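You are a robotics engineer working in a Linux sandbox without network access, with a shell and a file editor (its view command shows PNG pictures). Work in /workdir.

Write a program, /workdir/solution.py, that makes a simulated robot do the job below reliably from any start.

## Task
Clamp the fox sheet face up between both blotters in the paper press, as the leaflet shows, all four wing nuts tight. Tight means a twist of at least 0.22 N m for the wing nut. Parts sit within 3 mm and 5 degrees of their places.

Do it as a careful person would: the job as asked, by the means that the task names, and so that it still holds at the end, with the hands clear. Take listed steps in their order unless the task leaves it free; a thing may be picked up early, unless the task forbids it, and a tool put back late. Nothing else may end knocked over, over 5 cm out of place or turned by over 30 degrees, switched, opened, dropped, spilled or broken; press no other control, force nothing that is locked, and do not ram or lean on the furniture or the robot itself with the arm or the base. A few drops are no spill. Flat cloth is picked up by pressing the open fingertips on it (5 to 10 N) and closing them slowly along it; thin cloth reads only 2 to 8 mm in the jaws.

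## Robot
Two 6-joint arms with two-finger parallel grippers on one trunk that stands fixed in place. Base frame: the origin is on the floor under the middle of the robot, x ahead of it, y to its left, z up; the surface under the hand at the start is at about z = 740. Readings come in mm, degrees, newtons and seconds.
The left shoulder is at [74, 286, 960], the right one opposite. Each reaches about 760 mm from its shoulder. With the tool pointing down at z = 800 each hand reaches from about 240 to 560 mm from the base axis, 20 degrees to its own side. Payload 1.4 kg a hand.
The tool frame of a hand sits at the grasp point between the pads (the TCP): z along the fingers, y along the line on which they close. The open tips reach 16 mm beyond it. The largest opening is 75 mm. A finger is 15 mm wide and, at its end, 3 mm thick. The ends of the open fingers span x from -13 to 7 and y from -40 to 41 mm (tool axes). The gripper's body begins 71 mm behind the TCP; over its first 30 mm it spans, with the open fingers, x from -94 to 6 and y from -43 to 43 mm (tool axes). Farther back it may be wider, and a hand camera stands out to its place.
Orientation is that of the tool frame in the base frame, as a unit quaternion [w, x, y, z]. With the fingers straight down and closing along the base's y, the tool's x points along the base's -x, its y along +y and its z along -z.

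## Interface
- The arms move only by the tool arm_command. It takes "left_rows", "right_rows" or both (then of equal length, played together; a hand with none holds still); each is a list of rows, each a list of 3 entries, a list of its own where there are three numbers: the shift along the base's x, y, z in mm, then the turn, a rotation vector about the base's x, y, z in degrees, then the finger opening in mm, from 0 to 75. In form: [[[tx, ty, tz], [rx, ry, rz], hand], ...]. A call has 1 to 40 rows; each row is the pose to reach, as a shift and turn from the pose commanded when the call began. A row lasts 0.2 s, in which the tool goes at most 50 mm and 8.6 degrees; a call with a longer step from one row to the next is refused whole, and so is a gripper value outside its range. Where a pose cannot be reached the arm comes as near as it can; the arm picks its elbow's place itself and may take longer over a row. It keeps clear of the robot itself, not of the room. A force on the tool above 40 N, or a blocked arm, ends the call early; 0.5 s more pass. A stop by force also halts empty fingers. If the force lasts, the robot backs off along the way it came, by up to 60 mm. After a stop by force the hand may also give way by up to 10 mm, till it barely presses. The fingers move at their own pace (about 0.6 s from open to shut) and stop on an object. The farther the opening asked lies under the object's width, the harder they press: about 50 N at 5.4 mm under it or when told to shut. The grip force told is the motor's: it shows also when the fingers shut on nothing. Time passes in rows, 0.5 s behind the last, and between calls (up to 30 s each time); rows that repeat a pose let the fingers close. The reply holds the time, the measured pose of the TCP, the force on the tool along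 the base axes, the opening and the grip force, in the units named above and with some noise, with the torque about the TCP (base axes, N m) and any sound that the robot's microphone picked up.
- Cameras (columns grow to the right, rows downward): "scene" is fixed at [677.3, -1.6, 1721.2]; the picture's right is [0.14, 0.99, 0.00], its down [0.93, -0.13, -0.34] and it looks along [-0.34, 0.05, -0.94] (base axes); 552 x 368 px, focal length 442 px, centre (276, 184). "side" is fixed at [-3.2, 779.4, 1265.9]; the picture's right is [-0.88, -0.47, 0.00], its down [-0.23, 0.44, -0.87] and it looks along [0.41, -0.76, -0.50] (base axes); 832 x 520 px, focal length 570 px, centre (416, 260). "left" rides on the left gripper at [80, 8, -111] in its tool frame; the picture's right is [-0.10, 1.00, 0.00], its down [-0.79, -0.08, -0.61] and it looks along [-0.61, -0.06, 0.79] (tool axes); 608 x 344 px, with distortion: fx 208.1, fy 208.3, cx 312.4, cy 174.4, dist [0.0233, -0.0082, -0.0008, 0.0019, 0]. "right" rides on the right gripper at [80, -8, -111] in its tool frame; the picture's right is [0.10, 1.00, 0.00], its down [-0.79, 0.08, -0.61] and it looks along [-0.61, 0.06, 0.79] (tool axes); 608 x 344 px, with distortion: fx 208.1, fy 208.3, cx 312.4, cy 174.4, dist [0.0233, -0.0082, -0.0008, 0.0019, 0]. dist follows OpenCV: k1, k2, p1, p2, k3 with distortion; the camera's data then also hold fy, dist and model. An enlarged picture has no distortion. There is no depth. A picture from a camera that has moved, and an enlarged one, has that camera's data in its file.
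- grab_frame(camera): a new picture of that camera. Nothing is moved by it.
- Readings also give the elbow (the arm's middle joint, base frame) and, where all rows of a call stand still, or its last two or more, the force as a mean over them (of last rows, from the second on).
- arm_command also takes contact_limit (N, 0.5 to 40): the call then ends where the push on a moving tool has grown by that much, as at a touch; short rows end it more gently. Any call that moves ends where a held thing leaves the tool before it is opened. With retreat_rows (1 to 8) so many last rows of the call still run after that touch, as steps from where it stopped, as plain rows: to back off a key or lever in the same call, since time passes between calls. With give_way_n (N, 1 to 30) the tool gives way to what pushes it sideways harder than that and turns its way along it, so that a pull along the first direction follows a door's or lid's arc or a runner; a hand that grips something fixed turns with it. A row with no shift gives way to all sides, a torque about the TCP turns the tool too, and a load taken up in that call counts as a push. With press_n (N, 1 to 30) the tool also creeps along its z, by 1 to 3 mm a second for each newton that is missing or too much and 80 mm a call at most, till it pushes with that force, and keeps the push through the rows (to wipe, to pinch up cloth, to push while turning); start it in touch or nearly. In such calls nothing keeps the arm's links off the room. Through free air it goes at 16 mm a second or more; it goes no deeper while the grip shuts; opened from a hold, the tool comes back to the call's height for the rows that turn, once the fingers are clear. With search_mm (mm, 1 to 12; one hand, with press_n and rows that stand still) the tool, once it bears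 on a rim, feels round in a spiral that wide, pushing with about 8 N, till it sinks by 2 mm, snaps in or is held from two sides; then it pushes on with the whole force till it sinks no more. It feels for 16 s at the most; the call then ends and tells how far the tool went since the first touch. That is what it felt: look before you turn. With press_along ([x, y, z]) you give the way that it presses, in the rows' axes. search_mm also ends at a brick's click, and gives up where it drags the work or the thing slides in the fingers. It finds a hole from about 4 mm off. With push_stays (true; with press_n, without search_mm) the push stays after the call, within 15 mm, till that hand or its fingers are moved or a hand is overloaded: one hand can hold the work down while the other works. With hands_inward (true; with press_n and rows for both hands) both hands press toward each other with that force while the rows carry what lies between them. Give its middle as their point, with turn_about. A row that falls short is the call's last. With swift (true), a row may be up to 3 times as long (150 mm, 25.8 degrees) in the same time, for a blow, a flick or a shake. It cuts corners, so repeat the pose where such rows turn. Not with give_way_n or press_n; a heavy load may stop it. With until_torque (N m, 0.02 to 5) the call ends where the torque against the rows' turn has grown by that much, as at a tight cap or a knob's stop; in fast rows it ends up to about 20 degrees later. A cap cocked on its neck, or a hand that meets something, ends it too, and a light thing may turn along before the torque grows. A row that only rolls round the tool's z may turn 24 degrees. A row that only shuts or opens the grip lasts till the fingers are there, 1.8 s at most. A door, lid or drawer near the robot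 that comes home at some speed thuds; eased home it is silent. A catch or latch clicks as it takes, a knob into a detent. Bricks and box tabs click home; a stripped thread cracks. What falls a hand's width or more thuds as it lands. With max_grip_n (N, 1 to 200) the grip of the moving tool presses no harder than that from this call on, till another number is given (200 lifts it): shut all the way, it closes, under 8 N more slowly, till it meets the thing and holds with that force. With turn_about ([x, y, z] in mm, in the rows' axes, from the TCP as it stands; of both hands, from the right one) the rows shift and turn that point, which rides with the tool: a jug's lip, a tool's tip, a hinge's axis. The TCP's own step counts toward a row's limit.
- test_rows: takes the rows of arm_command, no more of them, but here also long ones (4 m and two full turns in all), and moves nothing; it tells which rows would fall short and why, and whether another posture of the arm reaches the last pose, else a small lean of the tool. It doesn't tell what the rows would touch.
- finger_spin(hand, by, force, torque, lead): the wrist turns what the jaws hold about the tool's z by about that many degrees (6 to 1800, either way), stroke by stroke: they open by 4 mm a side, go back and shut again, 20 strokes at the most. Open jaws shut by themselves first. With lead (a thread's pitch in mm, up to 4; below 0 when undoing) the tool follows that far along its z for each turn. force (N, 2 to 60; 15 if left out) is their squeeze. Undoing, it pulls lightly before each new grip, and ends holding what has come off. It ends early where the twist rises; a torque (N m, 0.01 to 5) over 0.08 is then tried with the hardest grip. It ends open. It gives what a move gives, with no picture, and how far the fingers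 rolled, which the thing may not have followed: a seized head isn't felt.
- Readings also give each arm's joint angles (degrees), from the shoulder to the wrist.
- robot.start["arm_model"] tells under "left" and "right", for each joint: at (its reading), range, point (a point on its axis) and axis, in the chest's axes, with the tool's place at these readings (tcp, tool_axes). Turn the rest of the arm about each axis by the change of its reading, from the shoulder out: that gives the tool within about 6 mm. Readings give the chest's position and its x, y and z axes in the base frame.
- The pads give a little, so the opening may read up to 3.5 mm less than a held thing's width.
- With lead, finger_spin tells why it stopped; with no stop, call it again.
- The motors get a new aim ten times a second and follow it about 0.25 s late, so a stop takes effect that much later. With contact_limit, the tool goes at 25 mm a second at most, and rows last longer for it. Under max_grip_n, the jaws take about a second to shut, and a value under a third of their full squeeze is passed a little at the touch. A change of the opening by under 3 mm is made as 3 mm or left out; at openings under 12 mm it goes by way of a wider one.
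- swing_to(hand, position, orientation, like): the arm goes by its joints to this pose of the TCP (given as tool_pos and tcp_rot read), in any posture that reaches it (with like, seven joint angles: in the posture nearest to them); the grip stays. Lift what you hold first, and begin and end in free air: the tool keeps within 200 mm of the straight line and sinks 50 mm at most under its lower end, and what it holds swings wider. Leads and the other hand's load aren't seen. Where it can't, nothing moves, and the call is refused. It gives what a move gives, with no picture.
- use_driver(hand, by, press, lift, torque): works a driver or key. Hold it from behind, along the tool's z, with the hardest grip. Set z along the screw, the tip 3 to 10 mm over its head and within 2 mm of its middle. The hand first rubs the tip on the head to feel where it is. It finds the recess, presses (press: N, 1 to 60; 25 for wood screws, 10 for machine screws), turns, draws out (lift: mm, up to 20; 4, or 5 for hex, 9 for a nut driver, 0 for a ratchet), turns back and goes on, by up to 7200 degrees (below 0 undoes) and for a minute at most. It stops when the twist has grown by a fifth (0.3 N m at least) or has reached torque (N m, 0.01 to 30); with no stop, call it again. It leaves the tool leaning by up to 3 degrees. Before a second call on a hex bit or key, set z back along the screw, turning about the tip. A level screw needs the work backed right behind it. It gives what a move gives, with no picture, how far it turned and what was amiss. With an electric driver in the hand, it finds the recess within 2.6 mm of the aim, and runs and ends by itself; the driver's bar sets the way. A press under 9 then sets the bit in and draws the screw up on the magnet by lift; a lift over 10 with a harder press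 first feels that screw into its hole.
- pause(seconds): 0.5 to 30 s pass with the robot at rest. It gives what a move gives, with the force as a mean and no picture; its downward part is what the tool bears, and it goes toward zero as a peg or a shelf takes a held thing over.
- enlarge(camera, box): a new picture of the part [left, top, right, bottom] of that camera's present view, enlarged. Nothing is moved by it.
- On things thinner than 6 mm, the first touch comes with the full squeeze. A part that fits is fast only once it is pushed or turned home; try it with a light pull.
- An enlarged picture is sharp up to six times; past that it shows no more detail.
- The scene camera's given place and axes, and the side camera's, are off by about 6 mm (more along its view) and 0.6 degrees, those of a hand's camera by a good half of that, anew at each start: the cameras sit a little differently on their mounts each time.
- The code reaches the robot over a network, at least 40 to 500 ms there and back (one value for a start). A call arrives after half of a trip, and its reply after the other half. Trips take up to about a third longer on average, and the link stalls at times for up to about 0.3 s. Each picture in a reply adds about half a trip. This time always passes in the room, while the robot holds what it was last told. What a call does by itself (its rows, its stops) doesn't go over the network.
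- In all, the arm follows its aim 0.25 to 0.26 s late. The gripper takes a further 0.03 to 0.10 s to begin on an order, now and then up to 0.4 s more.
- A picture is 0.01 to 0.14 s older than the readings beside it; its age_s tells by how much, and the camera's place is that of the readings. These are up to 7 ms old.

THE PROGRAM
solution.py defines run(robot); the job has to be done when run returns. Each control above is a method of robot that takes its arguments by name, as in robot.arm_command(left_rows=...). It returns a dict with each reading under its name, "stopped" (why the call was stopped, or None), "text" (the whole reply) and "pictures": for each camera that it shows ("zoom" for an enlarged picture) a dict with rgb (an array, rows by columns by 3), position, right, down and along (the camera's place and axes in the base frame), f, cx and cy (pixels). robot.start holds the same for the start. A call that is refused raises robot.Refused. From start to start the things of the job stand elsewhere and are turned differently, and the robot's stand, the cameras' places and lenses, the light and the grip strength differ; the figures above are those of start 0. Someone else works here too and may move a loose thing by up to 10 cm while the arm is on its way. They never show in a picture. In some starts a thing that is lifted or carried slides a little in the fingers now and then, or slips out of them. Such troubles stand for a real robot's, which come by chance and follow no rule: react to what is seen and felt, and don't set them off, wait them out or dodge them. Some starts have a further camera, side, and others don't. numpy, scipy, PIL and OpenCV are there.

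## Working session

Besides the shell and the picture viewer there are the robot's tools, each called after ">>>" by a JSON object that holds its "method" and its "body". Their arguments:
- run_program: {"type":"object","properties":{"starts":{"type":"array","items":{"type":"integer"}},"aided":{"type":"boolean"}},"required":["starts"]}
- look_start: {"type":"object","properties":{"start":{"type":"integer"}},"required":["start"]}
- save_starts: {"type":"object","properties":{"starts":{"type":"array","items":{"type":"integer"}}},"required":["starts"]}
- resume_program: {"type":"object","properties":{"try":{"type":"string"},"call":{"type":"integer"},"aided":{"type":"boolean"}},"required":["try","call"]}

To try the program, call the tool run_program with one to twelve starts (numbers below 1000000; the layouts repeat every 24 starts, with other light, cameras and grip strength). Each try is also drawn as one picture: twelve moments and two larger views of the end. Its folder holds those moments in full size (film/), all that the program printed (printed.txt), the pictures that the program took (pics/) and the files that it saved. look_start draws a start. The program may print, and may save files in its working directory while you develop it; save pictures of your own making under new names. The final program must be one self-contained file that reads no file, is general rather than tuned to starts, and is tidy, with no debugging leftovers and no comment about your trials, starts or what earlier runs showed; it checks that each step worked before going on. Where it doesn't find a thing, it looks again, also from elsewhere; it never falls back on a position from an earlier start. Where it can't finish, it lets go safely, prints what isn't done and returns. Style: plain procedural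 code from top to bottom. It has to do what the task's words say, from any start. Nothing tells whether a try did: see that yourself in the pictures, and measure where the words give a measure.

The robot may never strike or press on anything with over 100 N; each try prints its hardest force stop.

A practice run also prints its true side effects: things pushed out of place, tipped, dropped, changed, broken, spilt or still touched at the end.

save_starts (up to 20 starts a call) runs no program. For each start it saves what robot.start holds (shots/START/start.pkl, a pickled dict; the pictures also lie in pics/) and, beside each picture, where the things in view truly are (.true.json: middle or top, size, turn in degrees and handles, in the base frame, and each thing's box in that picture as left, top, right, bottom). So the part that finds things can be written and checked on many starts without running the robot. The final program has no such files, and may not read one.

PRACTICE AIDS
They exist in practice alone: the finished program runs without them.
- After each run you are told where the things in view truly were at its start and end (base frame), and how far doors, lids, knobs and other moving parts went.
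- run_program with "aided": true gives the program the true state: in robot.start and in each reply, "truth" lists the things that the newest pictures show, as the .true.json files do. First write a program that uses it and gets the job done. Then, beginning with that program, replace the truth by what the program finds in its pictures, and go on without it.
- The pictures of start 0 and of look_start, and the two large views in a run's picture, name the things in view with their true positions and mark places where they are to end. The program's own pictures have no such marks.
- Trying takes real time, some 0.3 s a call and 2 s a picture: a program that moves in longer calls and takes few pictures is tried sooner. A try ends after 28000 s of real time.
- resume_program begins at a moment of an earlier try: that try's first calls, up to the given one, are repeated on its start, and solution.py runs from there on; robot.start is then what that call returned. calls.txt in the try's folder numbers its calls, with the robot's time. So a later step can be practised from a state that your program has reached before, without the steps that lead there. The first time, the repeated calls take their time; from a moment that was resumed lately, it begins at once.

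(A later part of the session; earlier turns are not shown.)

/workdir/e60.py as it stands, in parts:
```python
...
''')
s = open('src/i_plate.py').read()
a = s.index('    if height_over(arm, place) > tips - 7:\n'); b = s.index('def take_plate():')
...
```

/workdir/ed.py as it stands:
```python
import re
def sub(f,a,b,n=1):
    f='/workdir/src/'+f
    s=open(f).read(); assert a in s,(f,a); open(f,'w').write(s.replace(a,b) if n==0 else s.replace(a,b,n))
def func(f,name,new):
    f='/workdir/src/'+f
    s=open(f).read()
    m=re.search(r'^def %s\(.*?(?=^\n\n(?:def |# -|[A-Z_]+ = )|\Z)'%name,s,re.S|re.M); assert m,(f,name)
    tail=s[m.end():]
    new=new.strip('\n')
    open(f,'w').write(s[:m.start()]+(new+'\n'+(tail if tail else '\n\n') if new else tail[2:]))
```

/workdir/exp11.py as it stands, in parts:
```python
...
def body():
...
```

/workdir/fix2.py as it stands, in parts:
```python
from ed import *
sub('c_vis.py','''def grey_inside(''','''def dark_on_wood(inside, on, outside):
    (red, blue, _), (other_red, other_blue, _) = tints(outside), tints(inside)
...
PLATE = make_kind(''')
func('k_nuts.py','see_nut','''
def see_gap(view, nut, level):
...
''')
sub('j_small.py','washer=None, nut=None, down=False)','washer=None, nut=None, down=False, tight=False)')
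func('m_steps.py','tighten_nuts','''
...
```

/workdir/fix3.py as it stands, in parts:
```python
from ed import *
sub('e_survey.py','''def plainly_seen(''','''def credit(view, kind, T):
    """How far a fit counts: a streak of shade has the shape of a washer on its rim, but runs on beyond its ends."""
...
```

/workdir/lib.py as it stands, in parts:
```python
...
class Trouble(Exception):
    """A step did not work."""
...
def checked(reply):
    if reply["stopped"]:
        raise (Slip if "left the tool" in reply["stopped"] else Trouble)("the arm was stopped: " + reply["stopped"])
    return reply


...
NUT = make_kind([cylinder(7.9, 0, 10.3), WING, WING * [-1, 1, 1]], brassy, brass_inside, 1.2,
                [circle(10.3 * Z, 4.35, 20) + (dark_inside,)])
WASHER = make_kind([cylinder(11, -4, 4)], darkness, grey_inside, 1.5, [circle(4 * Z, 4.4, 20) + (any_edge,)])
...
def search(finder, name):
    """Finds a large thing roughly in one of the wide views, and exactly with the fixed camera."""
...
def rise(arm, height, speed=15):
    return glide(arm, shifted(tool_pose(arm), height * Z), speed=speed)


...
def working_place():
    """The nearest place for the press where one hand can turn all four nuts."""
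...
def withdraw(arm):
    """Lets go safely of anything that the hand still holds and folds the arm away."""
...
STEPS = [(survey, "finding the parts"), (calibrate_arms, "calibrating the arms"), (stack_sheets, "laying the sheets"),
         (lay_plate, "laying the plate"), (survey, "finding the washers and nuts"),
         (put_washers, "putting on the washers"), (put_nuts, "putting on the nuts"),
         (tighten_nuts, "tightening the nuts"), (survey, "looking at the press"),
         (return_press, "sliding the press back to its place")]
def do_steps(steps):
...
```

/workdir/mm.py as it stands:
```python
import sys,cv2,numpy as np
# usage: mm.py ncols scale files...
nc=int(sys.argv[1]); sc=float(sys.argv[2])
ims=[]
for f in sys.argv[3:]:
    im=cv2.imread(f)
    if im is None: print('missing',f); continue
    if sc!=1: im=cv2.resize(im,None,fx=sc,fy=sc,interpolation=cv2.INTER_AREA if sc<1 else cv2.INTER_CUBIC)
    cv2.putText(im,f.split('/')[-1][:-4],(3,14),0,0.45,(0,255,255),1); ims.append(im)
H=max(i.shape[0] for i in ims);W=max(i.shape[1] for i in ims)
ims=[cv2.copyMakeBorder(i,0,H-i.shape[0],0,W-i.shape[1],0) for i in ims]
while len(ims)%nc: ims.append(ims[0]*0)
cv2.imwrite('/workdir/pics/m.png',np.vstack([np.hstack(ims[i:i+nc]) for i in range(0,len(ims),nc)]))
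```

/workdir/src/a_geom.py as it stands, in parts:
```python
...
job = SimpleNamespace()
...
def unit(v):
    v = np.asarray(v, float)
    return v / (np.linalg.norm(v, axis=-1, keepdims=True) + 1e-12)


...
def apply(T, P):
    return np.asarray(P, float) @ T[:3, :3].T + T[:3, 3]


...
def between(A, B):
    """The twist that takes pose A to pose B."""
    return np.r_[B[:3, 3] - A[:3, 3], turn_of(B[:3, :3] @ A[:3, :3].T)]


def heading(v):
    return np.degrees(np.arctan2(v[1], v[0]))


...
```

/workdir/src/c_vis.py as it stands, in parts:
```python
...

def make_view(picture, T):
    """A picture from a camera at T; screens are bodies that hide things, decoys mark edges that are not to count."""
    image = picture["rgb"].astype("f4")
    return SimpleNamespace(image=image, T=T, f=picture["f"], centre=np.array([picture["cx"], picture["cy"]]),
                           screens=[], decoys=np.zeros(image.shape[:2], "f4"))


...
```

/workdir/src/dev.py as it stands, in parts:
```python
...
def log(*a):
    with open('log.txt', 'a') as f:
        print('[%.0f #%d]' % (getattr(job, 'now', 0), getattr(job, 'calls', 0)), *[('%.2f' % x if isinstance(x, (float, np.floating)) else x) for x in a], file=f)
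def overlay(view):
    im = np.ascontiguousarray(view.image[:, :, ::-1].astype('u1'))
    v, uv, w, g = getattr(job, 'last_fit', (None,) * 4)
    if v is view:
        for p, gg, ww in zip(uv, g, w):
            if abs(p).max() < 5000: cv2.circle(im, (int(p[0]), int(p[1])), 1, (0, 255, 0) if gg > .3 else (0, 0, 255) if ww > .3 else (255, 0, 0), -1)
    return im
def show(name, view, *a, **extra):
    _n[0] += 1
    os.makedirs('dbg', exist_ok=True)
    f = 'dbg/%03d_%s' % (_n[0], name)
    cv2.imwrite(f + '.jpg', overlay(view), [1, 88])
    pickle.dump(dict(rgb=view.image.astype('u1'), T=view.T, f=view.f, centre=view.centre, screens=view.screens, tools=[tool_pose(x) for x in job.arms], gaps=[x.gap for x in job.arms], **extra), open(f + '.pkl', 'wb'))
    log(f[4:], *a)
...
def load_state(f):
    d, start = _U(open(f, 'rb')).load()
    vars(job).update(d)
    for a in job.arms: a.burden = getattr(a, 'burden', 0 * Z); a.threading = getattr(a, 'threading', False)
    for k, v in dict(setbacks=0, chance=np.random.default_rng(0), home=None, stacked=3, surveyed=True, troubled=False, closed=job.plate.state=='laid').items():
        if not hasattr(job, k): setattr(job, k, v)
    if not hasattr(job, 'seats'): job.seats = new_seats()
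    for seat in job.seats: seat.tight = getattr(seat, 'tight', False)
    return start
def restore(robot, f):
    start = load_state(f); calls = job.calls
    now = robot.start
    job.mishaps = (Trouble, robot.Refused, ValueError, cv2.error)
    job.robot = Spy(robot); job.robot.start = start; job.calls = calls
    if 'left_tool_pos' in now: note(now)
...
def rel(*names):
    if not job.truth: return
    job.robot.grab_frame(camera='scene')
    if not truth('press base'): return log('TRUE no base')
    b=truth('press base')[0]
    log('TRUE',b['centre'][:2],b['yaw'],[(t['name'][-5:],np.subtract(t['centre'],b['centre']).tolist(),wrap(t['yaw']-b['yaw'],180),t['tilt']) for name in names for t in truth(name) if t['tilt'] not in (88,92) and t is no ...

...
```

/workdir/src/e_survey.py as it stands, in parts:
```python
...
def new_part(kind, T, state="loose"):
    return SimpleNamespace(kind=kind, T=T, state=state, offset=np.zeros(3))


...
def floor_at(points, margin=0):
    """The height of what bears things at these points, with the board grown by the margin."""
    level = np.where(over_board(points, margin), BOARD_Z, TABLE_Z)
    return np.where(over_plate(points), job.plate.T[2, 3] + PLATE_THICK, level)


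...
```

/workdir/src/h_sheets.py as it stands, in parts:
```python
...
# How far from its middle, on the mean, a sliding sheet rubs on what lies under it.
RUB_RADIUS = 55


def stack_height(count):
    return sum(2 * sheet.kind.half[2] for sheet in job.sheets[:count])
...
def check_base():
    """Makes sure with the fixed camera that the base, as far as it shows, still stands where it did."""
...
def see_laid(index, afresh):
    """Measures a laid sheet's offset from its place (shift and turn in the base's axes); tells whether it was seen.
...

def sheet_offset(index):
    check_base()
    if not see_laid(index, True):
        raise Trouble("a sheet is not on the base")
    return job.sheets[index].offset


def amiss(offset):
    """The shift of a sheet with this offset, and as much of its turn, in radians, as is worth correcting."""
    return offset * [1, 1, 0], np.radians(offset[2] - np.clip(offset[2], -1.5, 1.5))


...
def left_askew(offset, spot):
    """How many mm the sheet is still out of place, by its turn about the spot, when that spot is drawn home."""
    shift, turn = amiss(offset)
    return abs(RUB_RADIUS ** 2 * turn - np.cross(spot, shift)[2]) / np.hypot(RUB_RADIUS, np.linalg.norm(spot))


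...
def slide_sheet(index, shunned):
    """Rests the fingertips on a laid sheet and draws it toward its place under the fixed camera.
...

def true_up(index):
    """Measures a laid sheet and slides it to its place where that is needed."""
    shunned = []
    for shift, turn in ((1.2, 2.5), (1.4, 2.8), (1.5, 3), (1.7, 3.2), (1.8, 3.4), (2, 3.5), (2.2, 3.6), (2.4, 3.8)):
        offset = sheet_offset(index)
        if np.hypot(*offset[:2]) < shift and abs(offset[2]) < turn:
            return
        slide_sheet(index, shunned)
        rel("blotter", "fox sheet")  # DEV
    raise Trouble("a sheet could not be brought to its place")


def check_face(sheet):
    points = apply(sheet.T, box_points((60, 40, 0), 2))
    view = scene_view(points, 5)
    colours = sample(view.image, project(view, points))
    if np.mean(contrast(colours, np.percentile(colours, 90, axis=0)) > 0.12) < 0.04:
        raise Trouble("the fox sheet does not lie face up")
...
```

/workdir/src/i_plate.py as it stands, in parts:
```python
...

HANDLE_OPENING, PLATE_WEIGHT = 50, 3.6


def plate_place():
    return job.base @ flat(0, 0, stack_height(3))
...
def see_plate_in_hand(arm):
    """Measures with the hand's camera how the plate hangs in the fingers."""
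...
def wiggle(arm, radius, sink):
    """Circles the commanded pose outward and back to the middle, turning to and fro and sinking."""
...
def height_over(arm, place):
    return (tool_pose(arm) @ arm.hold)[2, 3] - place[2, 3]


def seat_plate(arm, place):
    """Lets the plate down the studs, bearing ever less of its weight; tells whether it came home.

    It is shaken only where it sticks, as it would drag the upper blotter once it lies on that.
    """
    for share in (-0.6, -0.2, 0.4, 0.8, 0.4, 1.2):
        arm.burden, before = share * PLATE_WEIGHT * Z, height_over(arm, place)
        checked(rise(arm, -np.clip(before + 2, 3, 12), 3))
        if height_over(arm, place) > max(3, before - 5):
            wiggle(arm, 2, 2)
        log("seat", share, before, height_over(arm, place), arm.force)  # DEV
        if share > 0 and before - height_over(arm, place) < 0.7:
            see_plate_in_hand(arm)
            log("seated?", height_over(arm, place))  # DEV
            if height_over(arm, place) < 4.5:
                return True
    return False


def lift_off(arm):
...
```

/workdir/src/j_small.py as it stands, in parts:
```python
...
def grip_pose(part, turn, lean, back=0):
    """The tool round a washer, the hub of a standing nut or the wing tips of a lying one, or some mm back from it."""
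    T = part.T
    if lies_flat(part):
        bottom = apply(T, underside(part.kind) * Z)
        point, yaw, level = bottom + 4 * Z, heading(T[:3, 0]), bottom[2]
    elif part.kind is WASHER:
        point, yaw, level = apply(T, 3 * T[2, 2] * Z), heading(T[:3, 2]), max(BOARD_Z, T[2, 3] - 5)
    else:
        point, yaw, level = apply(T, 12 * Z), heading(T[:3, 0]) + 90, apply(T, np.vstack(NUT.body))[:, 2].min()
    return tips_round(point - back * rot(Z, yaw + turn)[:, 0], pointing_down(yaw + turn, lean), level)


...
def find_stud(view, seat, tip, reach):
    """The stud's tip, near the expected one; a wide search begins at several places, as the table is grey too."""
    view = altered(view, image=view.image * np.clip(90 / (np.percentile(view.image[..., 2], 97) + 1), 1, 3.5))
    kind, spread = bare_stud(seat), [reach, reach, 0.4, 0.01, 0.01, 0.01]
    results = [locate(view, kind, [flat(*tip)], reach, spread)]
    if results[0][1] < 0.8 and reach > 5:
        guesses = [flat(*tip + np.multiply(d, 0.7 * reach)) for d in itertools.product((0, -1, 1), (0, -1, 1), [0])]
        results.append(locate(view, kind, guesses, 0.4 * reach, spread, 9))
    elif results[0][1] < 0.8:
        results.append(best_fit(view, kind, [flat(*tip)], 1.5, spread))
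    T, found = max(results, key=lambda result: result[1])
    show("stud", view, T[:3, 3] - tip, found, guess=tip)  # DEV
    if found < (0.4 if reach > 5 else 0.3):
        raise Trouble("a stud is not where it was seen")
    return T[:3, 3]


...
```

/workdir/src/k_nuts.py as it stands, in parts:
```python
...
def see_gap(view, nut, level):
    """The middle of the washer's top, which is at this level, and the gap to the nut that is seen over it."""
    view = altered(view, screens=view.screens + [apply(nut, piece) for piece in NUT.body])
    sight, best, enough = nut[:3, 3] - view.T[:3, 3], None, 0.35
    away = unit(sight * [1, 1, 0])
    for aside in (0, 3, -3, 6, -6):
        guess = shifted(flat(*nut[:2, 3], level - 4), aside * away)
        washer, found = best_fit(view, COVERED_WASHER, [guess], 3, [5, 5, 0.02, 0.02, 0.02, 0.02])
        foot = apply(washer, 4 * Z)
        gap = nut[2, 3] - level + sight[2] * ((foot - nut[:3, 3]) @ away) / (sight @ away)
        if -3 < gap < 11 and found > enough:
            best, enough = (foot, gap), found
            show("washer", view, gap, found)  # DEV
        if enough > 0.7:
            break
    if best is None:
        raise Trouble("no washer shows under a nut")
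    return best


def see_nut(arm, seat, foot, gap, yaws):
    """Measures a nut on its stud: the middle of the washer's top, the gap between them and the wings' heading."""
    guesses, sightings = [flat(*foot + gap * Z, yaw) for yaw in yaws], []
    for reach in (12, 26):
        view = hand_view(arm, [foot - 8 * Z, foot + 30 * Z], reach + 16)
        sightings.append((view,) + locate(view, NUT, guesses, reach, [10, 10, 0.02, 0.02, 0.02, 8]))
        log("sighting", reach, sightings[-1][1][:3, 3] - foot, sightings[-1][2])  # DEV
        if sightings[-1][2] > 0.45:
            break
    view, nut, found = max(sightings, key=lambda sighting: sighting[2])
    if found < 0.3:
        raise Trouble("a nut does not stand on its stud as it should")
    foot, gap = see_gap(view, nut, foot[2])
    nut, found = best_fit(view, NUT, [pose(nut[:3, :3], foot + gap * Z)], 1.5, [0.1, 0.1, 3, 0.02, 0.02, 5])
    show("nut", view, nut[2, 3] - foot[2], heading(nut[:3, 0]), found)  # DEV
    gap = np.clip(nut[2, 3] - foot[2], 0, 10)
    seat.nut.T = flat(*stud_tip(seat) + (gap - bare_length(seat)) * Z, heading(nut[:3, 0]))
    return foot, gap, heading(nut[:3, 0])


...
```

View /workdir/pics/m.png

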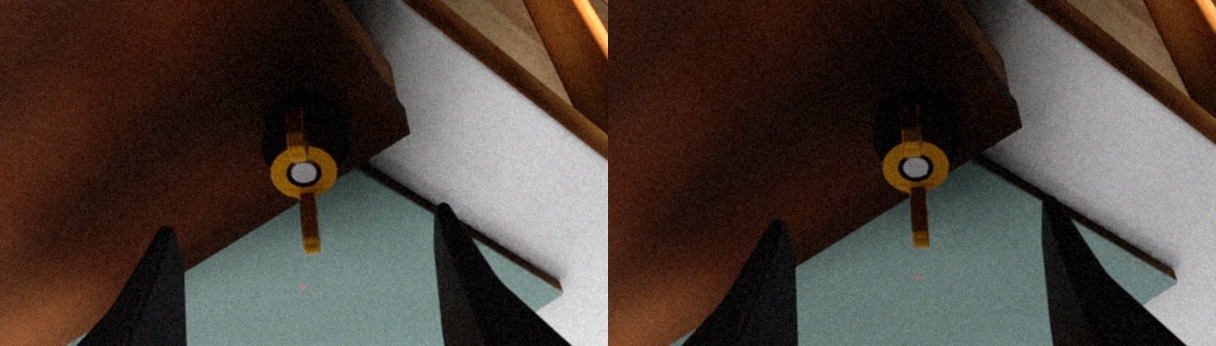

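```bash
cd /workdir && python3 - <<'E'
from ed import *
sub('c_vis.py','''    """A picture from a camera at T; screens are bodies that hide things, decoys mark edges that are not to count."""
    image = picture["rgb"].astype("f4")
''','''    """A picture from a camera at T; screens are bodies that hide things, decoys mark edges that are not to count."""
    image = brightened(picture["rgb"], picture["rgb"].max(2), 110)
''')
sub('c_vis.py','''def make_view(picture, T):''','''def brightened(image, values, level):
    """The image, made brighter where the brightest of these values fall short of the level."""
    return (image * np.clip(level / (np.percentile(values[::3, ::3], 97) + 1), 1, 5)).astype("f4")


def make_view(picture, T):''')
sub('j_small.py','''image=view.image * np.clip(90 / (np.percentile(view.image[..., 2], 97) + 1), 1, 3.5))''','''image=brightened(view.image, view.image[..., 2], 90))''')
sub('k_nuts.py','''    """The middle of the washer's top, which is at this level, and the gap to the nut that is seen over it."""''','''    """The middle of the washer's top, which is at this level, and the gap to the nut over it; None if it is hidden."""''')
sub('k_nuts.py','''    if best is None:
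        raise Trouble("no washer shows under a nut")
    return best''','''    return best''')
sub('k_nuts.py','''    foot, gap = see_gap(view, nut, foot[2])
''','''    seen = see_gap(view, nut, foot[2])
    if not seen and not seat.down:
        raise Trouble("no washer shows under a nut")
    foot, gap = seen or (nut[:3, 3] - gap * Z, gap)
''')
sub('dev.py',"view.image[:, :, ::-1].astype('u1')","view.image[:, :, ::-1].clip(0, 255).astype('u1')")
sub('dev.py',"rgb=view.image.astype('u1')","rgb=view.image.clip(0, 255).astype('u1')")
E
sed -n '/snapshot sheets/,/#318/p' runs/080_start154/log.txt | grep -v ">>" | cut -c1-150 | head -70
```

```text
[316 #235] snapshot sheets
[316 #235] plate room 5.50
[316 #235] PLAN left [ 0.77  0.   -0.64]
[318 #236] regain left False [-0.09  0.06 -0.05 -0.07  0.01  0.02]
[322 #238] 078_plate [-7.64 -1.59  4.91  0.76  1.44  0.47] 0.94
[327 #242] gap 21.80 22.00
[330 #244] 079_inhand [-0.56 -0.97  0.79 -0.01 -0.01 -0.17] 0.88
[330 #245] 080_base [ 0.01  0.04 -0.    0.    0.   -0.01] 0.92 1.00
[331 #246] regain left False [ -7.48  -8.45 -21.99  -2.98   2.66  -0.6 ]
[335 #248] 081_plate [ 4.98 -6.26  0.01 -0.   -0.   -0.53] 0.87
[338 #250] 082_inhand [-0.56  3.22  0.09  0.51 -0.    0.4 ] 0.87
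[341 #254] settle gave up [ 0.09 -0.05 -2.1   0.09  0.11 -0.02]
[341 #255] 083_plate [ 1.65 -2.08  0.   -0.   -0.   -0.33] 0.94
[341 #255] hover [-1.62  2.08 -2.12  0.09  0.11  0.31] [-0.   -0.04  0.2  -0.63  0.15  0.04]
[342 #257] 084_plate [-0.2  -0.23  0.   -0.   -0.   -0.07] 0.94
[342 #257] hover [ 0.24  0.82 -0.08 -0.01  0.22  0.07] [ 0.03 -0.04  0.14 -0.5   0.11  0.04]
[344 #258] lower -3.61 [-0.75 -0.72 26.29  0.04 -0.1  -0.07] [ 0.8  0.2 -2.8]
[348 #259] lower -13.24 [-1.01 -0.98 16.66 -0.16 -0.32 -0.18] [ 1.4  0.  -3. ]
[351 #260] seat -0.60 16.66 5.61 [ 1.7 -0.6 -3.3]
[356 #262] seat -0.20 5.61 3.75 [-2.3 -0.6  2.2]
[361 #264] seat 0.40 3.75 6.28 [-3.5 -0.1  7.7]
[361 #265] 085_inhand [-1.56  2.5  -0.01 -0.18  2.45  0.29] 0.96
[361 #265] seated? 6.27
[366 #267] seat 0.80 6.27 8.13 [-6.7  0.5 11.2]
[366 #268] 086_inhand [-1.33  0.08  0.01 -0.11  1.   -0.3 ] 0.92
[366 #268] seated? 8.14
[371 #270] seat 0.40 8.14 6.74 [-10.3   2.   12.1]
[376 #272] seat 1.20 6.74 10.48 [-9.6  0.8 14.6]
[376 #273] 087_inhand [-0.97  1.03 -0.02 -0.31  1.54  0.24] 0.97
[376 #273] seated? 10.45
[386 #278] 088_inhand [-0.55  0.73  0.11 -0.01 -0.04 -0.32] 0.99
[389 #282] 089_plate [ 1.64 -4.67 -0.    0.   -0.    0.16] 0.97
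[389 #282] hover [-1.21  5.27  0.17  0.13 -0.09  0.02] [-0.06  0.11  0.13 -0.52  0.15  0.04]
[391 #285] 090_plate [-0.07  0.29 -0.    0.   -0.    0.05] 0.99
[391 #285] hover [ 0.64 -0.11  1.23  0.06 -0.22 -0.04] [ 0.02 -0.02  0.19 -0.59  0.11 -0.04]
[394 #286] lower -3.41 [-1.25  0.82 26.49 -0.07 -0.29  0.19] [ 0.3 -0.2 -3. ]
[399 #287] lower -11.95 [-1.85  0.69 17.95 -0.29 -0.59 -0.08] [-0.7  0.5 -2.8]
[401 #288] seat -0.60 17.95 6.97 [ 1.3 -0.4 -3.3]
[406 #290] seat -0.20 6.97 5.95 [-3.   0.1  4.2]
[411 #292] seat 0.40 5.95 8.64 [-9.6  1.6 10. ]
[411 #293] 091_inhand [ 0.08  2.41 -0.24  0.1   3.33  0.07] 0.87
[411 #293] seated? 8.40
[416 #295] seat 0.80 8.40 10.29 [-12.7   2.3  15. ]
[416 #296] 092_inhand [ 0.2  -0.12 -0.02 -0.12  0.88 -0.03] 0.87
[416 #296] seated? 10.27
[422 #298] seat 0.40 10.27 8.87 [-13.1   2.1  13.7]
[427 #300] seat 1.20 8.87 12.65 [-16.7   3.6  17.5]
[427 #301] 093_inhand [-3.41 -0.02  1.52 -0.37 -1.88  0.03] 0.56
[427 #301] seated? 14.17
[435 #305] 094_inhand [ 2.58 -0.06  1.53 -0.    2.48  0.02] 0.71
[437 #308] 095_plate [-4.62 -2.13 -0.    0.    0.   -0.44] 0.92
[437 #308] hover [ 4.47  2.26 -0.96  0.21 -0.02  0.76] [-0.05 -0.02  0.2  -0.48  0.08 -0.02]
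[441 #312] settle gave up [-0.65  0.18 -1.93  0.11  0.59  0.03]
[441 #313] 096_plate [-0.27  0.72 -0.04  0.    0.    0.05] 0.85
[441 #313] hover [-0.65 -0.49 -1.98  0.11  0.59 -0.02] [ 0.03  0.12 -0.05 -0.31  0.05 -0.02]
[444 #314] lower 4.03 [-0.03  0.51 33.93 -0.16 -0.69  0.01] [-7.7  2.   5.2]
[451 #315] lower 4.96 [12.73 -0.8  34.86 -0.43 -4.29  0.14] [ 1.2 -0.4 -1.9]
[454 #317] 097_inhand [-0.86  0.16 -0.5  -1.25  2.95 -0.05] 0.17
[454 #317] TROUBLE lay_plate Trouble('the plate is not in the hand as it was') 
[454 #317] snapshot trouble317
[458 #320] regain left False [-19.22   3.17 -32.     1.32   6.22  -0.36]
[468 #324] bear 4.73 [-2.8 -1.9  4.1]
[477 #331] regain left False [-0.8   0.18 -0.42 -0.05  0.2   0.05]
[480 #334] 098_base [506.  594.  770.5] 0.36
[480 #335] 099_base [562.  200.  770.5] 0.79
[480 #337] 100_plate [505.44 601.1  751.82] 0.97
[480 #339] 101_small [374. 382.] 0.66 [372.32 382.5  749.54] 30.07 0.98
[480 #340] 102_small [436. 428.] 0.59 [435.94 427.65 752.09] 0.36 0.91
[480 #341] 103_small [406. 244.] 0.56 [407.65 243.99 751.94] 0.58 0.89
[480 #342] 104_small [374. 490.] 0.46 [371.74 492.1  749.51] 29.11 0.84
```

```bash
cd /workdir && sed -n '/snapshot down1/,/#1045/p' runs/080_start154/log.txt | grep -v ">>\|regain\|_small\|_census\|_plate\|_seated\|snapshot" | cut -c1-150 | head -60; sed -n '/snapshot down3/,$p' runs/080_start154/log.txt | grep "MOVE\|NUT\|down \|_look" | cut -c1-150 | head -30
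```

```text
[1323 #926] MOVE left [437.19  49.62 755.43] 93.33 (180, 41) -28 [424.04 113.82 771.31]
[1327 #929] 301_look [ -2.61   7.83   7.79 -11.03   6.6   -2.41] 0.72
[1329 #931] 302_look [-0.84 -0.72  1.54 -0.11 -0.13 -0.3 ] 0.71
[1332 #933] bear 1.12 [-1.2  1.2  3.5]
[1332 #933] down [ 5.21 -2.07  1.12 -0.68 -1.21  0.34] [-1.2  1.2  3.5]
[1334 #934] gap 0.00 39.50
[1334 #934] TROUBLE put_nuts Trouble('the fingers did not close on the part as they should') 
[1348 #954] MOVE left [387.72  58.99 759.8 ] 133.64 (0, -7) 41 [424.43 117.66 764.77]
[1361 #957] 311_look [ 2.01  6.84  4.13 -1.31 -3.06 -0.25] 0.87
[1363 #960] 312_look [-0.75 -0.36  1.03  0.07 -0.08 -0.09] 0.83
[1366 #961] down [ 1.78 -0.84  8.87 -0.05 -0.26  0.08] [-2.2  0.4  4.9]
[1366 #961] TROUBLE put_nuts Trouble('the fingers did not get down beside the part') 
[1383 #981] MOVE left [387.73  59.01 759.8 ] 133.43 (0, -7) 41 [424.43 117.65 764.77]
[1395 #984] 321_look [ 0.85  7.15  4.   -1.23 -3.1  -0.21] 0.82
[1400 #988] 322_look [ 0.   -0.68  1.33  0.14 -0.04 -0.22] 0.83
[1403 #989] down [ 1.38  0.26  8.37  0.01 -0.31  0.11] [-1.9  0.8  6.8]
[1403 #989] TROUBLE put_nuts Trouble('the fingers did not get down beside the part') 
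[1420 #1009] MOVE left [387.74  59.01 759.81] 133.42 (0, -13) 35 [424.82 117.92 765.37]
[1432 #1012] 331_look [ 2.22  7.17  5.04 -1.26 -3.2  -0.1 ] 0.83
[1435 #1014] 332_look [-0.94 -0.22  0.45 -0.12 -0.05 -0.02] 0.87
[1437 #1015] down [ 1.78  0.35  9.44  0.31 -0.37 -0.04] [-2.   1.8  6.5]
[1437 #1015] TROUBLE put_nuts Trouble('the fingers did not get down beside the part') 
[1454 #1035] MOVE left [387.77  59.03 759.82] 133.09 (0, -13) 35 [425.03 119.65 765.37]
[1466 #1038] 341_look [ 2.08  7.14  4.86 -1.24 -3.36  0.12] 0.85
[1470 #1042] 342_look [-0.93 -0.24  0.75  0.21  0.02 -0.06] 0.87
[1472 #1043] down [ 2.48  1.09  9.03  0.36 -0.32  0.18] [-2.5  0.8  6.5]
[1472 #1043] TROUBLE put_nuts Trouble('the fingers did not get down beside the part') 
[1489 #1063] MOVE right [ 427.42 -143.06  747.58] 0.41 (270, 9, 0) 9 [ 403.35 -161.58  765.79]
[1500 #1066] 351_look [-7.05 -5.36 -1.77 -0.36  1.47  0.2 ] 0.94
[1502 #1069] 352_look [-0.19  0.78  0.32 -0.25  0.23 -0.42] 0.90
[1505 #1070] down [ 1.81  0.36  0.84  0.38 -0.6   0.09] [ 0.9 -0.6  4.3]
[1506 #1071] gap 38.20 39.60
[1516 #1077] bear -0.93 [-0.9 -0.9  3.6]
[1518 #1080] 353_look [ 0.48 -0.37  0.93  0.41  1.28 -0.28] 0.95
[1518 #1080] MOVE left [387.8   59.03 759.86] 133.05 (0, -1) 44 [424.37 117.61 764.4 ]
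[1532 #1085] 354_look [ 2.05  5.75  4.32 -1.03 -3.54 -0.38] 0.85
[1534 #1087] 355_look [-0.5   0.1   0.99 -0.35 -0.28  0.25] 0.82
[1538 #1088] down [ 1.4  -0.43  7.81 -0.16 -0.34 -0.08] [-2.5  0.5  6.5]
[1538 #1088] TROUBLE put_nuts Trouble('the fingers did not get down beside the part') 
[1555 #1108] MOVE left [387.81  59.02 759.87] 133.27 (0, -25) 23 [425.87 118.61 765.99]
[1567 #1111] 364_look [ 2.02  7.87  5.64 -3.13 -4.33  0.02] 0.92
[1571 #1116] 365_look [-1.12  0.6   1.   -0.49 -0.32 -0.06] 0.85
[1573 #1117] down [ 4.33 -1.56  9.58  0.21 -1.37  0.01] [-1.9  0.3  4.5]
[1573 #1117] TROUBLE put_nuts Trouble('the fingers did not get down beside the part') 
[1590 #1137] MOVE left [387.81  59.02 759.89] 133.39 (0, 5) 5 [427.33 118.51 765.46]
[1602 #1140] 374_look [ 1.99  5.74  3.72 -1.56 -3.36 -0.13] 0.74
[1607 #1145] 375_look [-2.89 -0.55 -2.48 -3.6  -6.92  5.5 ] 0.71
[1610 #1146] down [ 1.95 -0.29 12.7  -0.07 -0.49 -0.1 ] [-3.   1.3  9. ]
[1610 #1146] TROUBLE put_nuts Trouble('the fingers did not get down beside the part') 
[1627 #1166] MOVE left [387.83  58.99 759.85] 133.45 (180, 9, -5) 9 [428.56 117.22 765.73]
[1638 #1169] 384_look [ 2.9   5.62  2.31 -2.03 -1.27 -0.07] 0.84
[1642 #1172] 385_look [-2.02 -0.51  0.69 -0.76 -0.45 -1.34] 0.80
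[1645 #1173] down [ 1.93  0.19  7.66 -0.05 -0.01  0.09] [-0.6  1.6  5.6]
[1645 #1173] TROUBLE put_nuts Trouble('the fingers did not get down beside the part') 
[1660 #1193] MOVE left [387.87  58.97 759.84] 133.27 (0, -7) 41 [424.13 118.77 764.77]
[1672 #1196] 394_look [ 2.07  6.37  4.84 -1.23 -3.65 -0.41] 0.82
[1676 #1200] 395_look [-0.92 -0.25  0.42 -0.11  0.05 -0.02] 0.84
[1680 #1201] down [ 1.6  -0.71  8.3   0.07 -0.26 -0.02] [-2.4  1.9  7.4]
[1680 #1201] TROUBLE put_nuts Trouble('the fingers did not get down beside the part') 
[1696 #1221] MOVE right [ 411.24 -158.83  747.77] 0.60 (285, 9, 0) 9 [ 403.42 -161.56  765.81]
[2185 #1477] MOVE left [388.03  58.97 759.8 ] 133.56 (0, -19) 29 [425.28 118.22 765.78]
[2189 #1480] 457_look [ 2.75  8.4   5.74 -2.8  -3.71  0.19] 0.88
[2190 #1482] 458_look [-1.42 -0.95  0.45  1.08  0.46 -0.37] 0.84
[2194 #1483] down [ 3.74  1.66  8.99  0.86 -1.32  0.38] [-2.6  2.4  5.8]
[2194 #1483] TROUBLE put_nuts Trouble('the fingers did not get down beside the part') 
[2211 #1501] MOVE left [388.06  59.05 759.85] 133.48 (180, 23) -25 [425.62 117.67 765.73]
[2220 #1504] 465_look [ 1.44  6.49  4.82 -0.74 -5.51 -0.23] 0.84
[2225 #1509] 466_look [-1.54 -0.87  0.42 -0.83 -0.97 -1.83] 0.85
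[2227 #1510] down [ 1.49  0.21  8.46  0.3   0.04 -0.04] [-2.4  0.9  9.5]
[2227 #1510] TROUBLE put_nuts Trouble('the fingers did not get down beside the part') 
[2242 #1528] MOVE left [388.07  59.05 759.86] 133.57 (180, 35) -13 [426.1  118.03 765.8 ]
[2251 #1531] 473_look [ 1.61  8.19  4.72  0.02 -3.82  1.42] 0.90
[2254 #1535] 474_look [-0.89 -1.46  1.04 -0.58 -0.86 -1.33] 0.84
[2258 #1536] down [ 1.23  1.66  8.79  0.36 -0.21  0.22] [-2.9  2.4  7.5]
[2258 #1536] TROUBLE put_nuts Trouble('the fingers did not get down beside the part') 
[2272 #1554] MOVE left [388.08  59.   759.85] 133.90 (0, -13) 38 [424.73 119.8  765.09]
[2284 #1557] 481_look [ 2.06  7.57  4.97 -1.78 -2.85 -0.1 ] 0.86
[2285 #1559] 482_look [-0.76 -0.68  0.93  0.18 -0.02 -0.22] 0.87
[2287 #1560] down [ 1.75  1.84  8.53  0.41 -0.68  0.32] [-2.3  2.   6.5]
[2287 #1560] TROUBLE put_nuts Trouble('the fingers did not get down beside the part') 
[2304 #1578] MOVE left [388.17  59.05 759.97] 133.05 (0, -19) 29 [425.3  119.49 765.78]
[2315 #1581] 489_look [ 1.63  7.64  5.24 -1.82 -4.28 -0.16] 0.83
[2318 #1583] 490_look [-0.34 -0.37  0.79 -0.27 -0.08 -0.05] 0.86
[2320 #1584] down [ 3.86 -1.13  9.26 -0.12 -1.14  0.3 ] [-1.8  1.1  5.5]
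[2320 #1584] TROUBLE put_nuts Trouble('the fingers did not get down beside the part') 
[2337 #1602] MOVE left [387.95  58.9  759.38] 134.77 (165, -2, 0) -2 [425.63 118.23 765.18]
[2349 #1605] 497_look [ 0.7   4.36  2.76 -0.58  0.57  0.04] 0.89
[2352 #1610] 498_look [-1.76 -1.54 -0.03 -0.03  0.51  0.36] 0.82
[2356 #1611] down [0.03 2.38 7.83 0.21 0.38 0.09] [-1.1  2.6  7. ]
[2356 #1611] TROUBLE put_nuts Trouble('the fingers did not get down beside the part') 
```

```bash
cd /workdir && D=runs/080_start154/dbg; grep "_small" runs/080_start154/log.txt | sed -n '/#94[0-9]\|#95[0-4]/p' | cut -c1-110; python3 mm.py 3 0.65 $D/{301,302}_look.jpg $D/$(grep "_small" runs/080_start154/log.txt | grep "387.7" | head -1 | awk '{print $3}').jpg $D/{311,312,498}_look.jpg
```

```text
[1348 #952] 308_small [384.  54.] 0.63 [387.72  58.99 759.8 ] 133.64 0.97
[1348 #953] 309_small [ 430. -146.] 0.62 [ 427.28 -143.06  747.57] 0.25 0.98
[1348 #954] 310_small [428. -84.] 0.56 [427.35 -81.24 747.69] 0.11 0.99
```

View /workdir/pics/m.png

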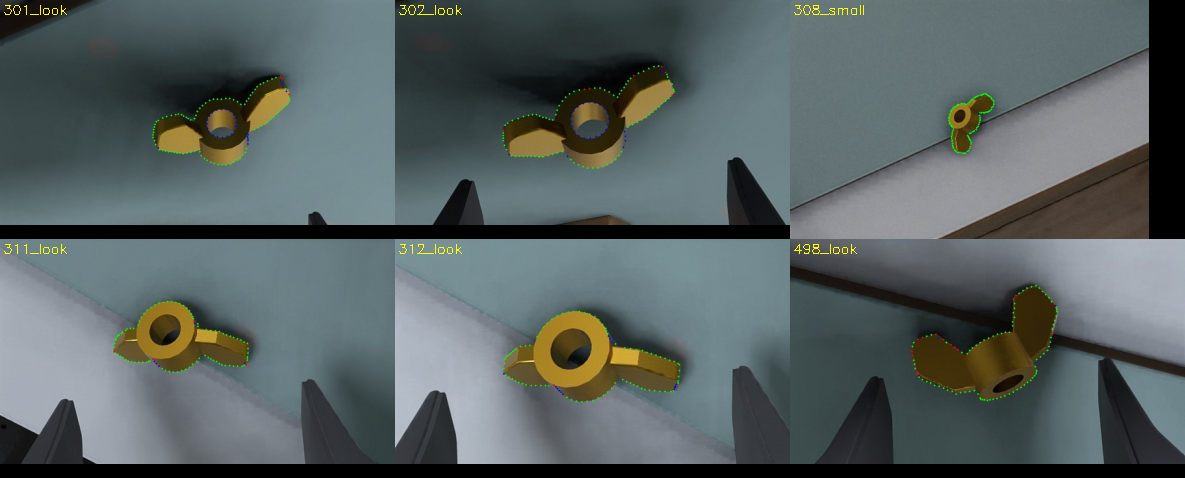

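```bash
cd /workdir && grep -n "amiss\|way_home\|left_askew\|\.offset" src/*.py | grep -v "DEV" | cut -c1-170; cat exp20.py
```

```text
src/h_sheets.py:29:    turn = np.mean([sheet.offset[2] for sheet in beneath]) * (index == 2)
src/h_sheets.py:241:        sheet.offset = rough_offset(view, index)
src/h_sheets.py:249:        expected, span = level @ flat(*sheet.offset[:2], 0, sheet.offset[2]), reach * pixels_per_mm(view, level)
src/h_sheets.py:257:    beneath = effects @ job.sheets[0].offset if index == 2 else -99
src/h_sheets.py:258:    best = sheet.offset
src/h_sheets.py:265:        best = offsets[np.argmax(score - 0.002 * np.linalg.norm(offsets - sheet.offset, axis=1))]
src/h_sheets.py:268:        sheet.offset, sheet.T = best, level @ flat(*best[:2], 0, best[2])
src/h_sheets.py:276:    return job.sheets[index].offset
src/h_sheets.py:279:def amiss(offset):
src/h_sheets.py:284:def way_home(offset, spot):
src/h_sheets.py:286:    shift, turn = amiss(offset)
src/h_sheets.py:290:def left_askew(offset, spot):
src/h_sheets.py:292:    shift, turn = amiss(offset)
src/h_sheets.py:323:    point, shift = apply(sheet.T, spot + sheet.kind.half[2] * Z), job.base[:3, :3] @ way_home(sheet.offset, spot)
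src/h_sheets.py:345:    for spot in sorted(spots, key=lambda spot: left_askew(sheet.offset, spot)):
src/h_sheets.py:347:        options += [(rating - 7 * max(0.7, left_askew(sheet.offset, spot)), spot, arm, T) for rating, arm, T in poses]
src/h_sheets.py:382:        home = job.base[:3, :3] @ way_home(sheet.offset, spot)
src/h_sheets.py:412:    farthest = np.linalg.norm(way_home(sheet.offset, spot)) + 3.5
src/h_sheets.py:422:    if np.linalg.norm(way_home(sheet.offset, spot)) > farthest:
def run(robot):
    restore(robot, '/workdir/runs/061_start100/state_trouble568.pkl'); job.troubled = True
    do_steps(STEPS[5:6])
    for arm in job.arms: withdraw(arm)
```

```bash
cd /workdir && grep -n "def unit" -A4 src/a_geom.py && python3 - <<'E'
from ed import *
sub('e_survey.py','state=state, offset=np.zeros(3))','state=state, offset=np.zeros(3), aim=np.zeros(3))')
sub('h_sheets.py','''def amiss(offset):
    """The shift of a sheet with this offset, and as much of its turn, in radians, as is worth correcting."""
    return offset * [1, 1, 0], np.radians(offset[2] - np.clip(offset[2], -1.5, 1.5))


def way_home(offset, spot):
    """The shift that takes a spot of a sheet with this offset to where the spot belongs."""
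    shift, turn = amiss(offset)
''','''def amiss(sheet):
    """The shift of a laid sheet from its aim, and as much of its turn, in radians, as is worth correcting."""
    turn = sheet.offset[2]
    return (sheet.offset - sheet.aim) * [1, 1, 0], np.radians(turn - np.clip(turn, -1.5, 1.5))


def way_home(sheet, spot):
    """The shift that takes a spot of a laid sheet to where the spot belongs."""
    shift, turn = amiss(sheet)
''')
sub('h_sheets.py','def left_askew(offset, spot):','def left_askew(sheet, spot):')
sub('h_sheets.py','shift, turn = amiss(offset)','shift, turn = amiss(sheet)')
sub('h_sheets.py','way_home(sheet.offset, spot)','way_home(sheet, spot)',0)
sub('h_sheets.py','left_askew(sheet.offset, spot)','left_askew(sheet, spot)',0)
func('h_sheets.py','sheet_offset','')
func('h_sheets.py','true_up','''
def true_up(index):
    """Measures a laid sheet and slides it to its place where that is needed."""
    sheet, shunned = job.sheets[index], []
    if index == 2:
        sheet.aim = TOWED_LAG * unit(between(job.base, working_place())[:3]) @ job.base[:3, :3]
        log("aim", sheet.aim)  # DEV
    for shift, turn in ((1.2, 2.5), (1.4, 2.8), (1.5, 3), (1.7, 3.2), (1.8, 3.4), (2, 3.5), (2.2, 3.6), (2.4, 3.8)):
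        check_base()
        if not see_laid(index, True):
            raise Trouble("a sheet is not on the base")
        if np.linalg.norm(amiss(sheet)[0]) < shift and abs(sheet.offset[2]) < turn:
            return
        slide_sheet(index, shunned)
        rel("blotter", "fox sheet")  # DEV
    raise Trouble("a sheet could not be brought to its place")
''')
sub('h_sheets.py','''RUB_RADIUS = 55
''','''RUB_RADIUS = 55
# In a towed press the plate lags behind by the play of its holes, and the upper blotter with it: that is left ahead.
TOWED_LAG = 0.9
''')
func('i_plate.py','seat_plate','''
def seat_plate(arm, place):
    """Lets the plate down the studs, bearing ever less of its weight; tells whether it came home.

    It is shaken only where it sticks high up, as it would drag the upper blotter once it lies on that.
    """
    for share in (-0.6, -0.2, 0.3, 0.5, 0.5, 0.8, 1.2):
        arm.burden, before = share * PLATE_WEIGHT * Z, height_over(arm, place)
        checked(rise(arm, -np.clip(before, 3, 12), 3))
        if height_over(arm, place) > max(NEARLY_HOME, before - 5):
            wiggle(arm, 2, 2)
        log("seat", share, before, height_over(arm, place), arm.force)  # DEV
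        if share > 0 and before - height_over(arm, place) < 0.7:
            see_plate_in_hand(arm)
            log("seated?", height_over(arm, place))  # DEV
            if height_over(arm, place) < NEARLY_HOME:
                return True
    return False
''')
sub('i_plate.py','''HANDLE_OPENING, PLATE_WEIGHT = 50, 3.6
''','''HANDLE_OPENING, PLATE_WEIGHT = 50, 3.6
# A stretched arm knows its height poorly: a plate that sinks no more and reads less high than this lies on the sheets.
NEARLY_HOME = 10
''')
sub('j_small.py','''        point, yaw, level = apply(T, 12 * Z), heading(T[:3, 0]) + 90, apply(T, np.vstack(NUT.body))[:, 2].min()
''','''        point, yaw, body = apply(T, 12 * Z), heading(T[:3, 0]) + 90, apply(T, np.vstack(NUT.body))
        level = body[floor_at(body) == floor_at(point), 2].min()
''')
sub('dev.py',"    for seat in job.seats: seat.tight","    for sheet in job.sheets: sheet.aim = getattr(sheet, 'aim', np.zeros(3))\n    for seat in job.seats: seat.tight")
E
cat > exp40.py <<'E'
def run(robot):
    restore(robot, '/workdir/runs/080_start154/state_trouble1483.pkl'); job.troubled = True
    do_steps(STEPS[6:7])
    for arm in job.arms: withdraw(arm)
E
python3 build.py exp40.py && grep -n "def between" -A5 src/a_geom.py
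```

```text
52:def unit(v):
53-    v = np.asarray(v, float)
54-    return v / (np.linalg.norm(v, axis=-1, keepdims=True) + 1e-12)
55-
56-
89:def between(A, B):
90-    """The twist that takes pose A to pose B."""
91-    return np.r_[B[:3, 3] - A[:3, 3], turn_of(B[:3, :3] @ A[:3, :3].T)]
92-
93-
94-def heading(v):
```

>>> {"method": "resume_program", "body": {"try": "080_start154", "call": 1483}}

```text
start 154: the program ran to its end; ended at 2746 s after 359 calls; force stops 0; side effects: none; picture: runs/081_start154/film.png
truly, at the start (base frame, mm): press base middle [558.0, 200.0, 776.0], turned -90.0 degrees; blotter middle [583.0, -58.0, 815.0], turned 90.0 degrees; fox sheet middle [583.0, -11.0, 805.0], turned -90.0 degrees; blotter middle [583.0, -108.0, 815.0], turned 90.0 degrees; press plate middle [507.0, 597.0, 767.0], turned -2.0 degrees; spacer washer middle [435.0, 426.0, 752.0], turned 26.0 degrees; spacer washer middle [407.0, 242.0, 752.0], turned 39.0 degrees; spacer washer middle [373.0, 381.0, 749.0], turned -172.0 degrees; spacer washer middle [372.0, 490.0, 749.0], turned 143.0 degrees; wing nut middle [425.0, 49.0, 756.0], turned -112.0 degrees; wing nut middle [426.0, -22.0, 758.0], turned 175.0 degrees; wing nut middle [426.0, -84.0, 758.0], turned -170.0 degrees; wing nut middle [426.0, -146.0, 758.0], turned -155.0 degrees; press drawing board middle [538.0, 200.0, 744.0], turned -90.0 degrees; folded shirt middle [503.0, -545.0, 771.0], turned -89.0 degrees; folded shirt middle [513.0, -541.0, 750.0], turned -91.0 degrees
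truly, at the end (base frame, mm): press base middle [425.0, 299.0, 775.0], turned -87.0 degrees; blotter middle [426.0, 299.0, 770.0], turned -86.0 degrees; fox sheet middle [426.0, 301.0, 771.0], turned -89.0 degrees; blotter middle [436.0, 299.0, 773.0], turned -88.0 degrees; press plate middle [425.0, 300.0, 793.0], turned -87.0 degrees; spacer washer middle [323.0, 370.0, 789.0], turned 2.0 degrees; spacer washer middle [329.0, 219.0, 788.0], turned 12.0 degrees; spacer washer middle [519.0, 379.0, 793.0], turned -163.0 degrees; spacer washer middle [525.0, 229.0, 792.0], turned 147.0 degrees; wing nut middle [525.0, 229.0, 806.0], turned 128.0 degrees; wing nut middle [330.0, 220.0, 802.0], turned 176.0 degrees; wing nut middle [519.0, 378.0, 808.0], turned -77.0 degrees; wing nut middle [323.0, 370.0, 803.0], turned -59.0 degrees
A part shifted in the fingers as it was set down.
```

```bash
cd /workdir && grep "MOVE\|NUT\|down \|TROUBLE\|gap " runs/081_start154/log.txt | cut -c1-150 | head -50
```

```text
[2211 #1501] MOVE left [388.07  59.03 759.88] 133.64 (180, 29) -19 [423.91 114.21 768.73]
[2226 #1507] down [ 1.23  0.65  1.4   0.11 -0.24  0.28] [-1.2 -0.4  4.6]
[2228 #1508] gap 34.00 39.50
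[2228 #1508] TROUBLE put_nuts Trouble('the fingers did not close on the part as they should') 
[2242 #1526] MOVE right [387.8   56.89 759.75] 134.29 (180, 23) -28 [401.51  43.66 768.19]
[2261 #1536] down [ 1.05  0.07 -0.89  0.25 -0.19 -0.08] [-1.3 -0.2  3.3]
[2262 #1537] gap 0.00 39.50
[2262 #1537] TROUBLE put_nuts Trouble('the fingers did not close on the part as they should') 
[2277 #1555] MOVE left [373.46  45.15 759.48] 118.60 (180, 11) -22 [424.72  95.73 767.4 ]
[2292 #1561] down [ 1.97  0.2   4.25  0.08 -0.11  0.19] [0.3 1.4 5.5]
[2292 #1561] TROUBLE put_nuts Trouble('the fingers did not get down beside the part') 
[2306 #1579] MOVE left [374.47  43.13 751.69] 118.49 (165, 9, 0) 9 [423.68  99.56 765.73]
[2325 #1586] down [ 1.21  0.1  -0.9  -0.16 -0.09  0.15] [-0.5  1.3  5.2]
[2326 #1587] gap 37.80 38.72
[2336 #1595] MOVE left [435.98  95.55 760.02] 120.28 (180, 29) -7 [427.98 138.01 769.16]
[2345 #1602] down [ 1.56 -0.72  1.21 -0.09 -0.27 -0.06] [-1.   1.5  5.1]
[2346 #1603] gap 38.20 39.50
[2357 #1612] MOVE left [429.13 137.27 759.75] 117.41 (180, 23) -10 [428.25 138.82 768.73]
[2365 #1618] down [-0.24 -1.14  0.14 -0.02 -0.01 -0.28] [-2.1  0.1  5. ]
[2366 #1619] gap 38.20 39.50
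[2377 #1627] TROUBLE put_nuts Trouble('a part is not where it was seen') 
[2391 #1645] MOVE left [394.3  136.63 759.71] 118.10 (0, 5) 38 [421.93 138.12 766.1 ]
[2403 #1651] down [ 0.16  0.16  0.31 -0.06  0.14  0.18] [-0.2  1.7  5.9]
[2404 #1652] gap 38.20 39.50
[2415 #1660] MOVE left [423.15 135.57 755.87] 89.18 (285, 9, 0) 9 [426.74 140.54 765.73]
[2424 #1666] down [ 0.23 -0.53 -0.16  0.18 -0.07 -0.2 ] [-1.  -0.2  4.1]
[2426 #1667] gap 13.50 26.02
[2436 #1675] TROUBLE put_nuts Trouble('a part is not where it was seen') 
[2450 #1692] MOVE left [429.44 150.38 759.78] 118.13 (180, 17) -16 [426.84 136.08 768.13]
[2464 #1698] down [ 0.12  0.12  1.74  0.07 -0.03 -0.19] [-0.8  0.1  6.1]
[2466 #1699] gap 38.00 39.50
[2477 #1708] MOVE left [429.33 127.59 755.89] 89.54 (165, 9, 0) 9 [423.67 139.36 765.73]
[2487 #1714] down [ 1.09  1.23  1.02  0.33 -0.21  0.3 ] [-0.3 -1.1  5.9]
[2488 #1715] gap 37.00 38.32
[2499 #1723] MOVE left [440.12 135.82 756.64] 91.79 (180, -2, 0) -2 [425.39 139.12 765.18]
[2510 #1731] down [ 1.   -0.36  0.46 -0.11 -0.26  0.23] [-2.9  0.1  4. ]
[2512 #1732] gap 37.80 39.50
[2522 #1741] MOVE left [437.47 133.12 756.07] 91.11 (180, 41) -28 [424.4  133.72 771.18]
[2531 #1747] down [ 1.77 -2.12  1.59 -0.33 -0.62 -0.09] [-2.   1.   4.4]
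[2532 #1748] gap 2.00 39.50
[2532 #1748] TROUBLE put_nuts Trouble('the fingers did not close on the part as they should') 
[2546 #1766] NUT left [418.3  143.28 747.81] 180 3
[2558 #1772] down [ 1.16  1.17  0.95 -0.22 -0.06  0.24] [-1.1  1.   4.6]
[2559 #1773] gap 15.00 16
```

```bash
cd /workdir && cat > t78.py <<'E'
import re,glob,numpy as np,collections
np.set_printoptions(precision=1,suppress=True,linewidth=200)
R=[]
for d in sorted(sum([glob.glob('runs/%s_start*'%a) for a in ('064','074','076','080','081')],[])):
    L=open(d+'/log.txt').read().split('\n')
    for i,l in enumerate(L):
        m=re.search(r'MOVE (\w+) \[(.*?)\] ([\d.]+) \(([-\d]+), ([-\d]+)\) ([-\d]+)',l)
        if not m: continue
        down=gap=None;after=''
        for k in L[i+1:i+40]:
            if ' MOVE ' in k or ' NUT ' in k or ' WASHER ' in k: after=k;break
            a=re.search(r'\] down \[(.*?)\]',k)
            if a and down is None: down=np.array(a[1].split(),float)
            a=re.search(r'\] gap ([\d.]+) ([\d.]+)',k)
            if a and gap is None: gap=(float(a[1]),float(a[2]))
            if 'TROUBLE' in k: after=k;break
        if gap and gap[1]==39.5 and float(m[3])<105:
            R.append((d[5:],m[1],int(m[4]),int(m[5]),int(m[6]),down,gap[0],after))
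c=collections.Counter((r[3],r[6]>35) for r in R);print(sorted(c.items()))
for r in R:
    if r[6]<36.5: print(r[0],r[1],r[2:5],r[5][:3],r[6])
ok=[r for r in R if r[6]>35]
print(len(ok),collections.Counter('NUT' if ' NUT ' in r[7] else 'MOVE' if ' MOVE ' in r[7] else r[7][r[7].find('(')+1:][:30] for r in ok))
print(np.percentile([np.hypot(*r[5][:2]) for r in ok],[10,50,90,100]),np.percentile([r[5][2] for r in ok],[10,50,90,100]))
E
python3 t78.py
```

```text
[((-25, False), 1), ((-25, True), 18), ((-19, True), 5), ((-13, True), 14), ((-1, True), 1), ((5, True), 8), ((11, True), 5), ((29, False), 1), ((29, True), 7), ((35, False), 1), ((35, True), 4), ((41, False), 12), ((41, True), 11)]
064_start109 right (180, 41, -28) [ 3.   4.3 -1.1] 2.9
064_start111 right (180, 41, -28) [ 7.   1.6 -5.9] 12.6
064_start116 right (180, 35, -28) [2.9 0.8 0.3] 5.5
064_start118 right (180, 41, -28) [ 2.3  2.8 -0.2] 0.0
074_start123 right (180, 29, -28) [ 3.1  1.1 -0.9] 0.0
074_start123 right (180, 41, -28) [5.3 1.5 0.2] 1.1
074_start133 right (180, 41, -28) [ 2.8  3.7 -1.1] 11.8
074_start135 right (180, 41, -28) [ 3.4  0.7 -3.7] 3.0
076_start151 right (180, 41, -28) [ 1.7 -1.4 -1.5] 14.3
080_start150 left (180, 41, -28) [ 1.4 -3.1 -0.2] 2.3
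080_start154 left (180, 41, -28) [ 5.2 -2.1  1.1] 0.0
080_start157 right (180, 41, -28) [ 2.5  2.9 -2.1] 16.5
080_start163 right (0, -25, 44) [ 0.8  0.7 -0.3] 0.0
080_start163 left (180, 41, -28) [ 2.5 -1.6  0.1] 9.3
081_start154 left (180, 41, -28) [ 1.8 -2.1  1.6] 2.0
73 Counter({'NUT': 35, 'MOVE': 35, "'the arm was stopped: stopped ": 3})
[0.6 1.4 2.3 3.2] [-1.8 -0.3  0.8  2.4]
```

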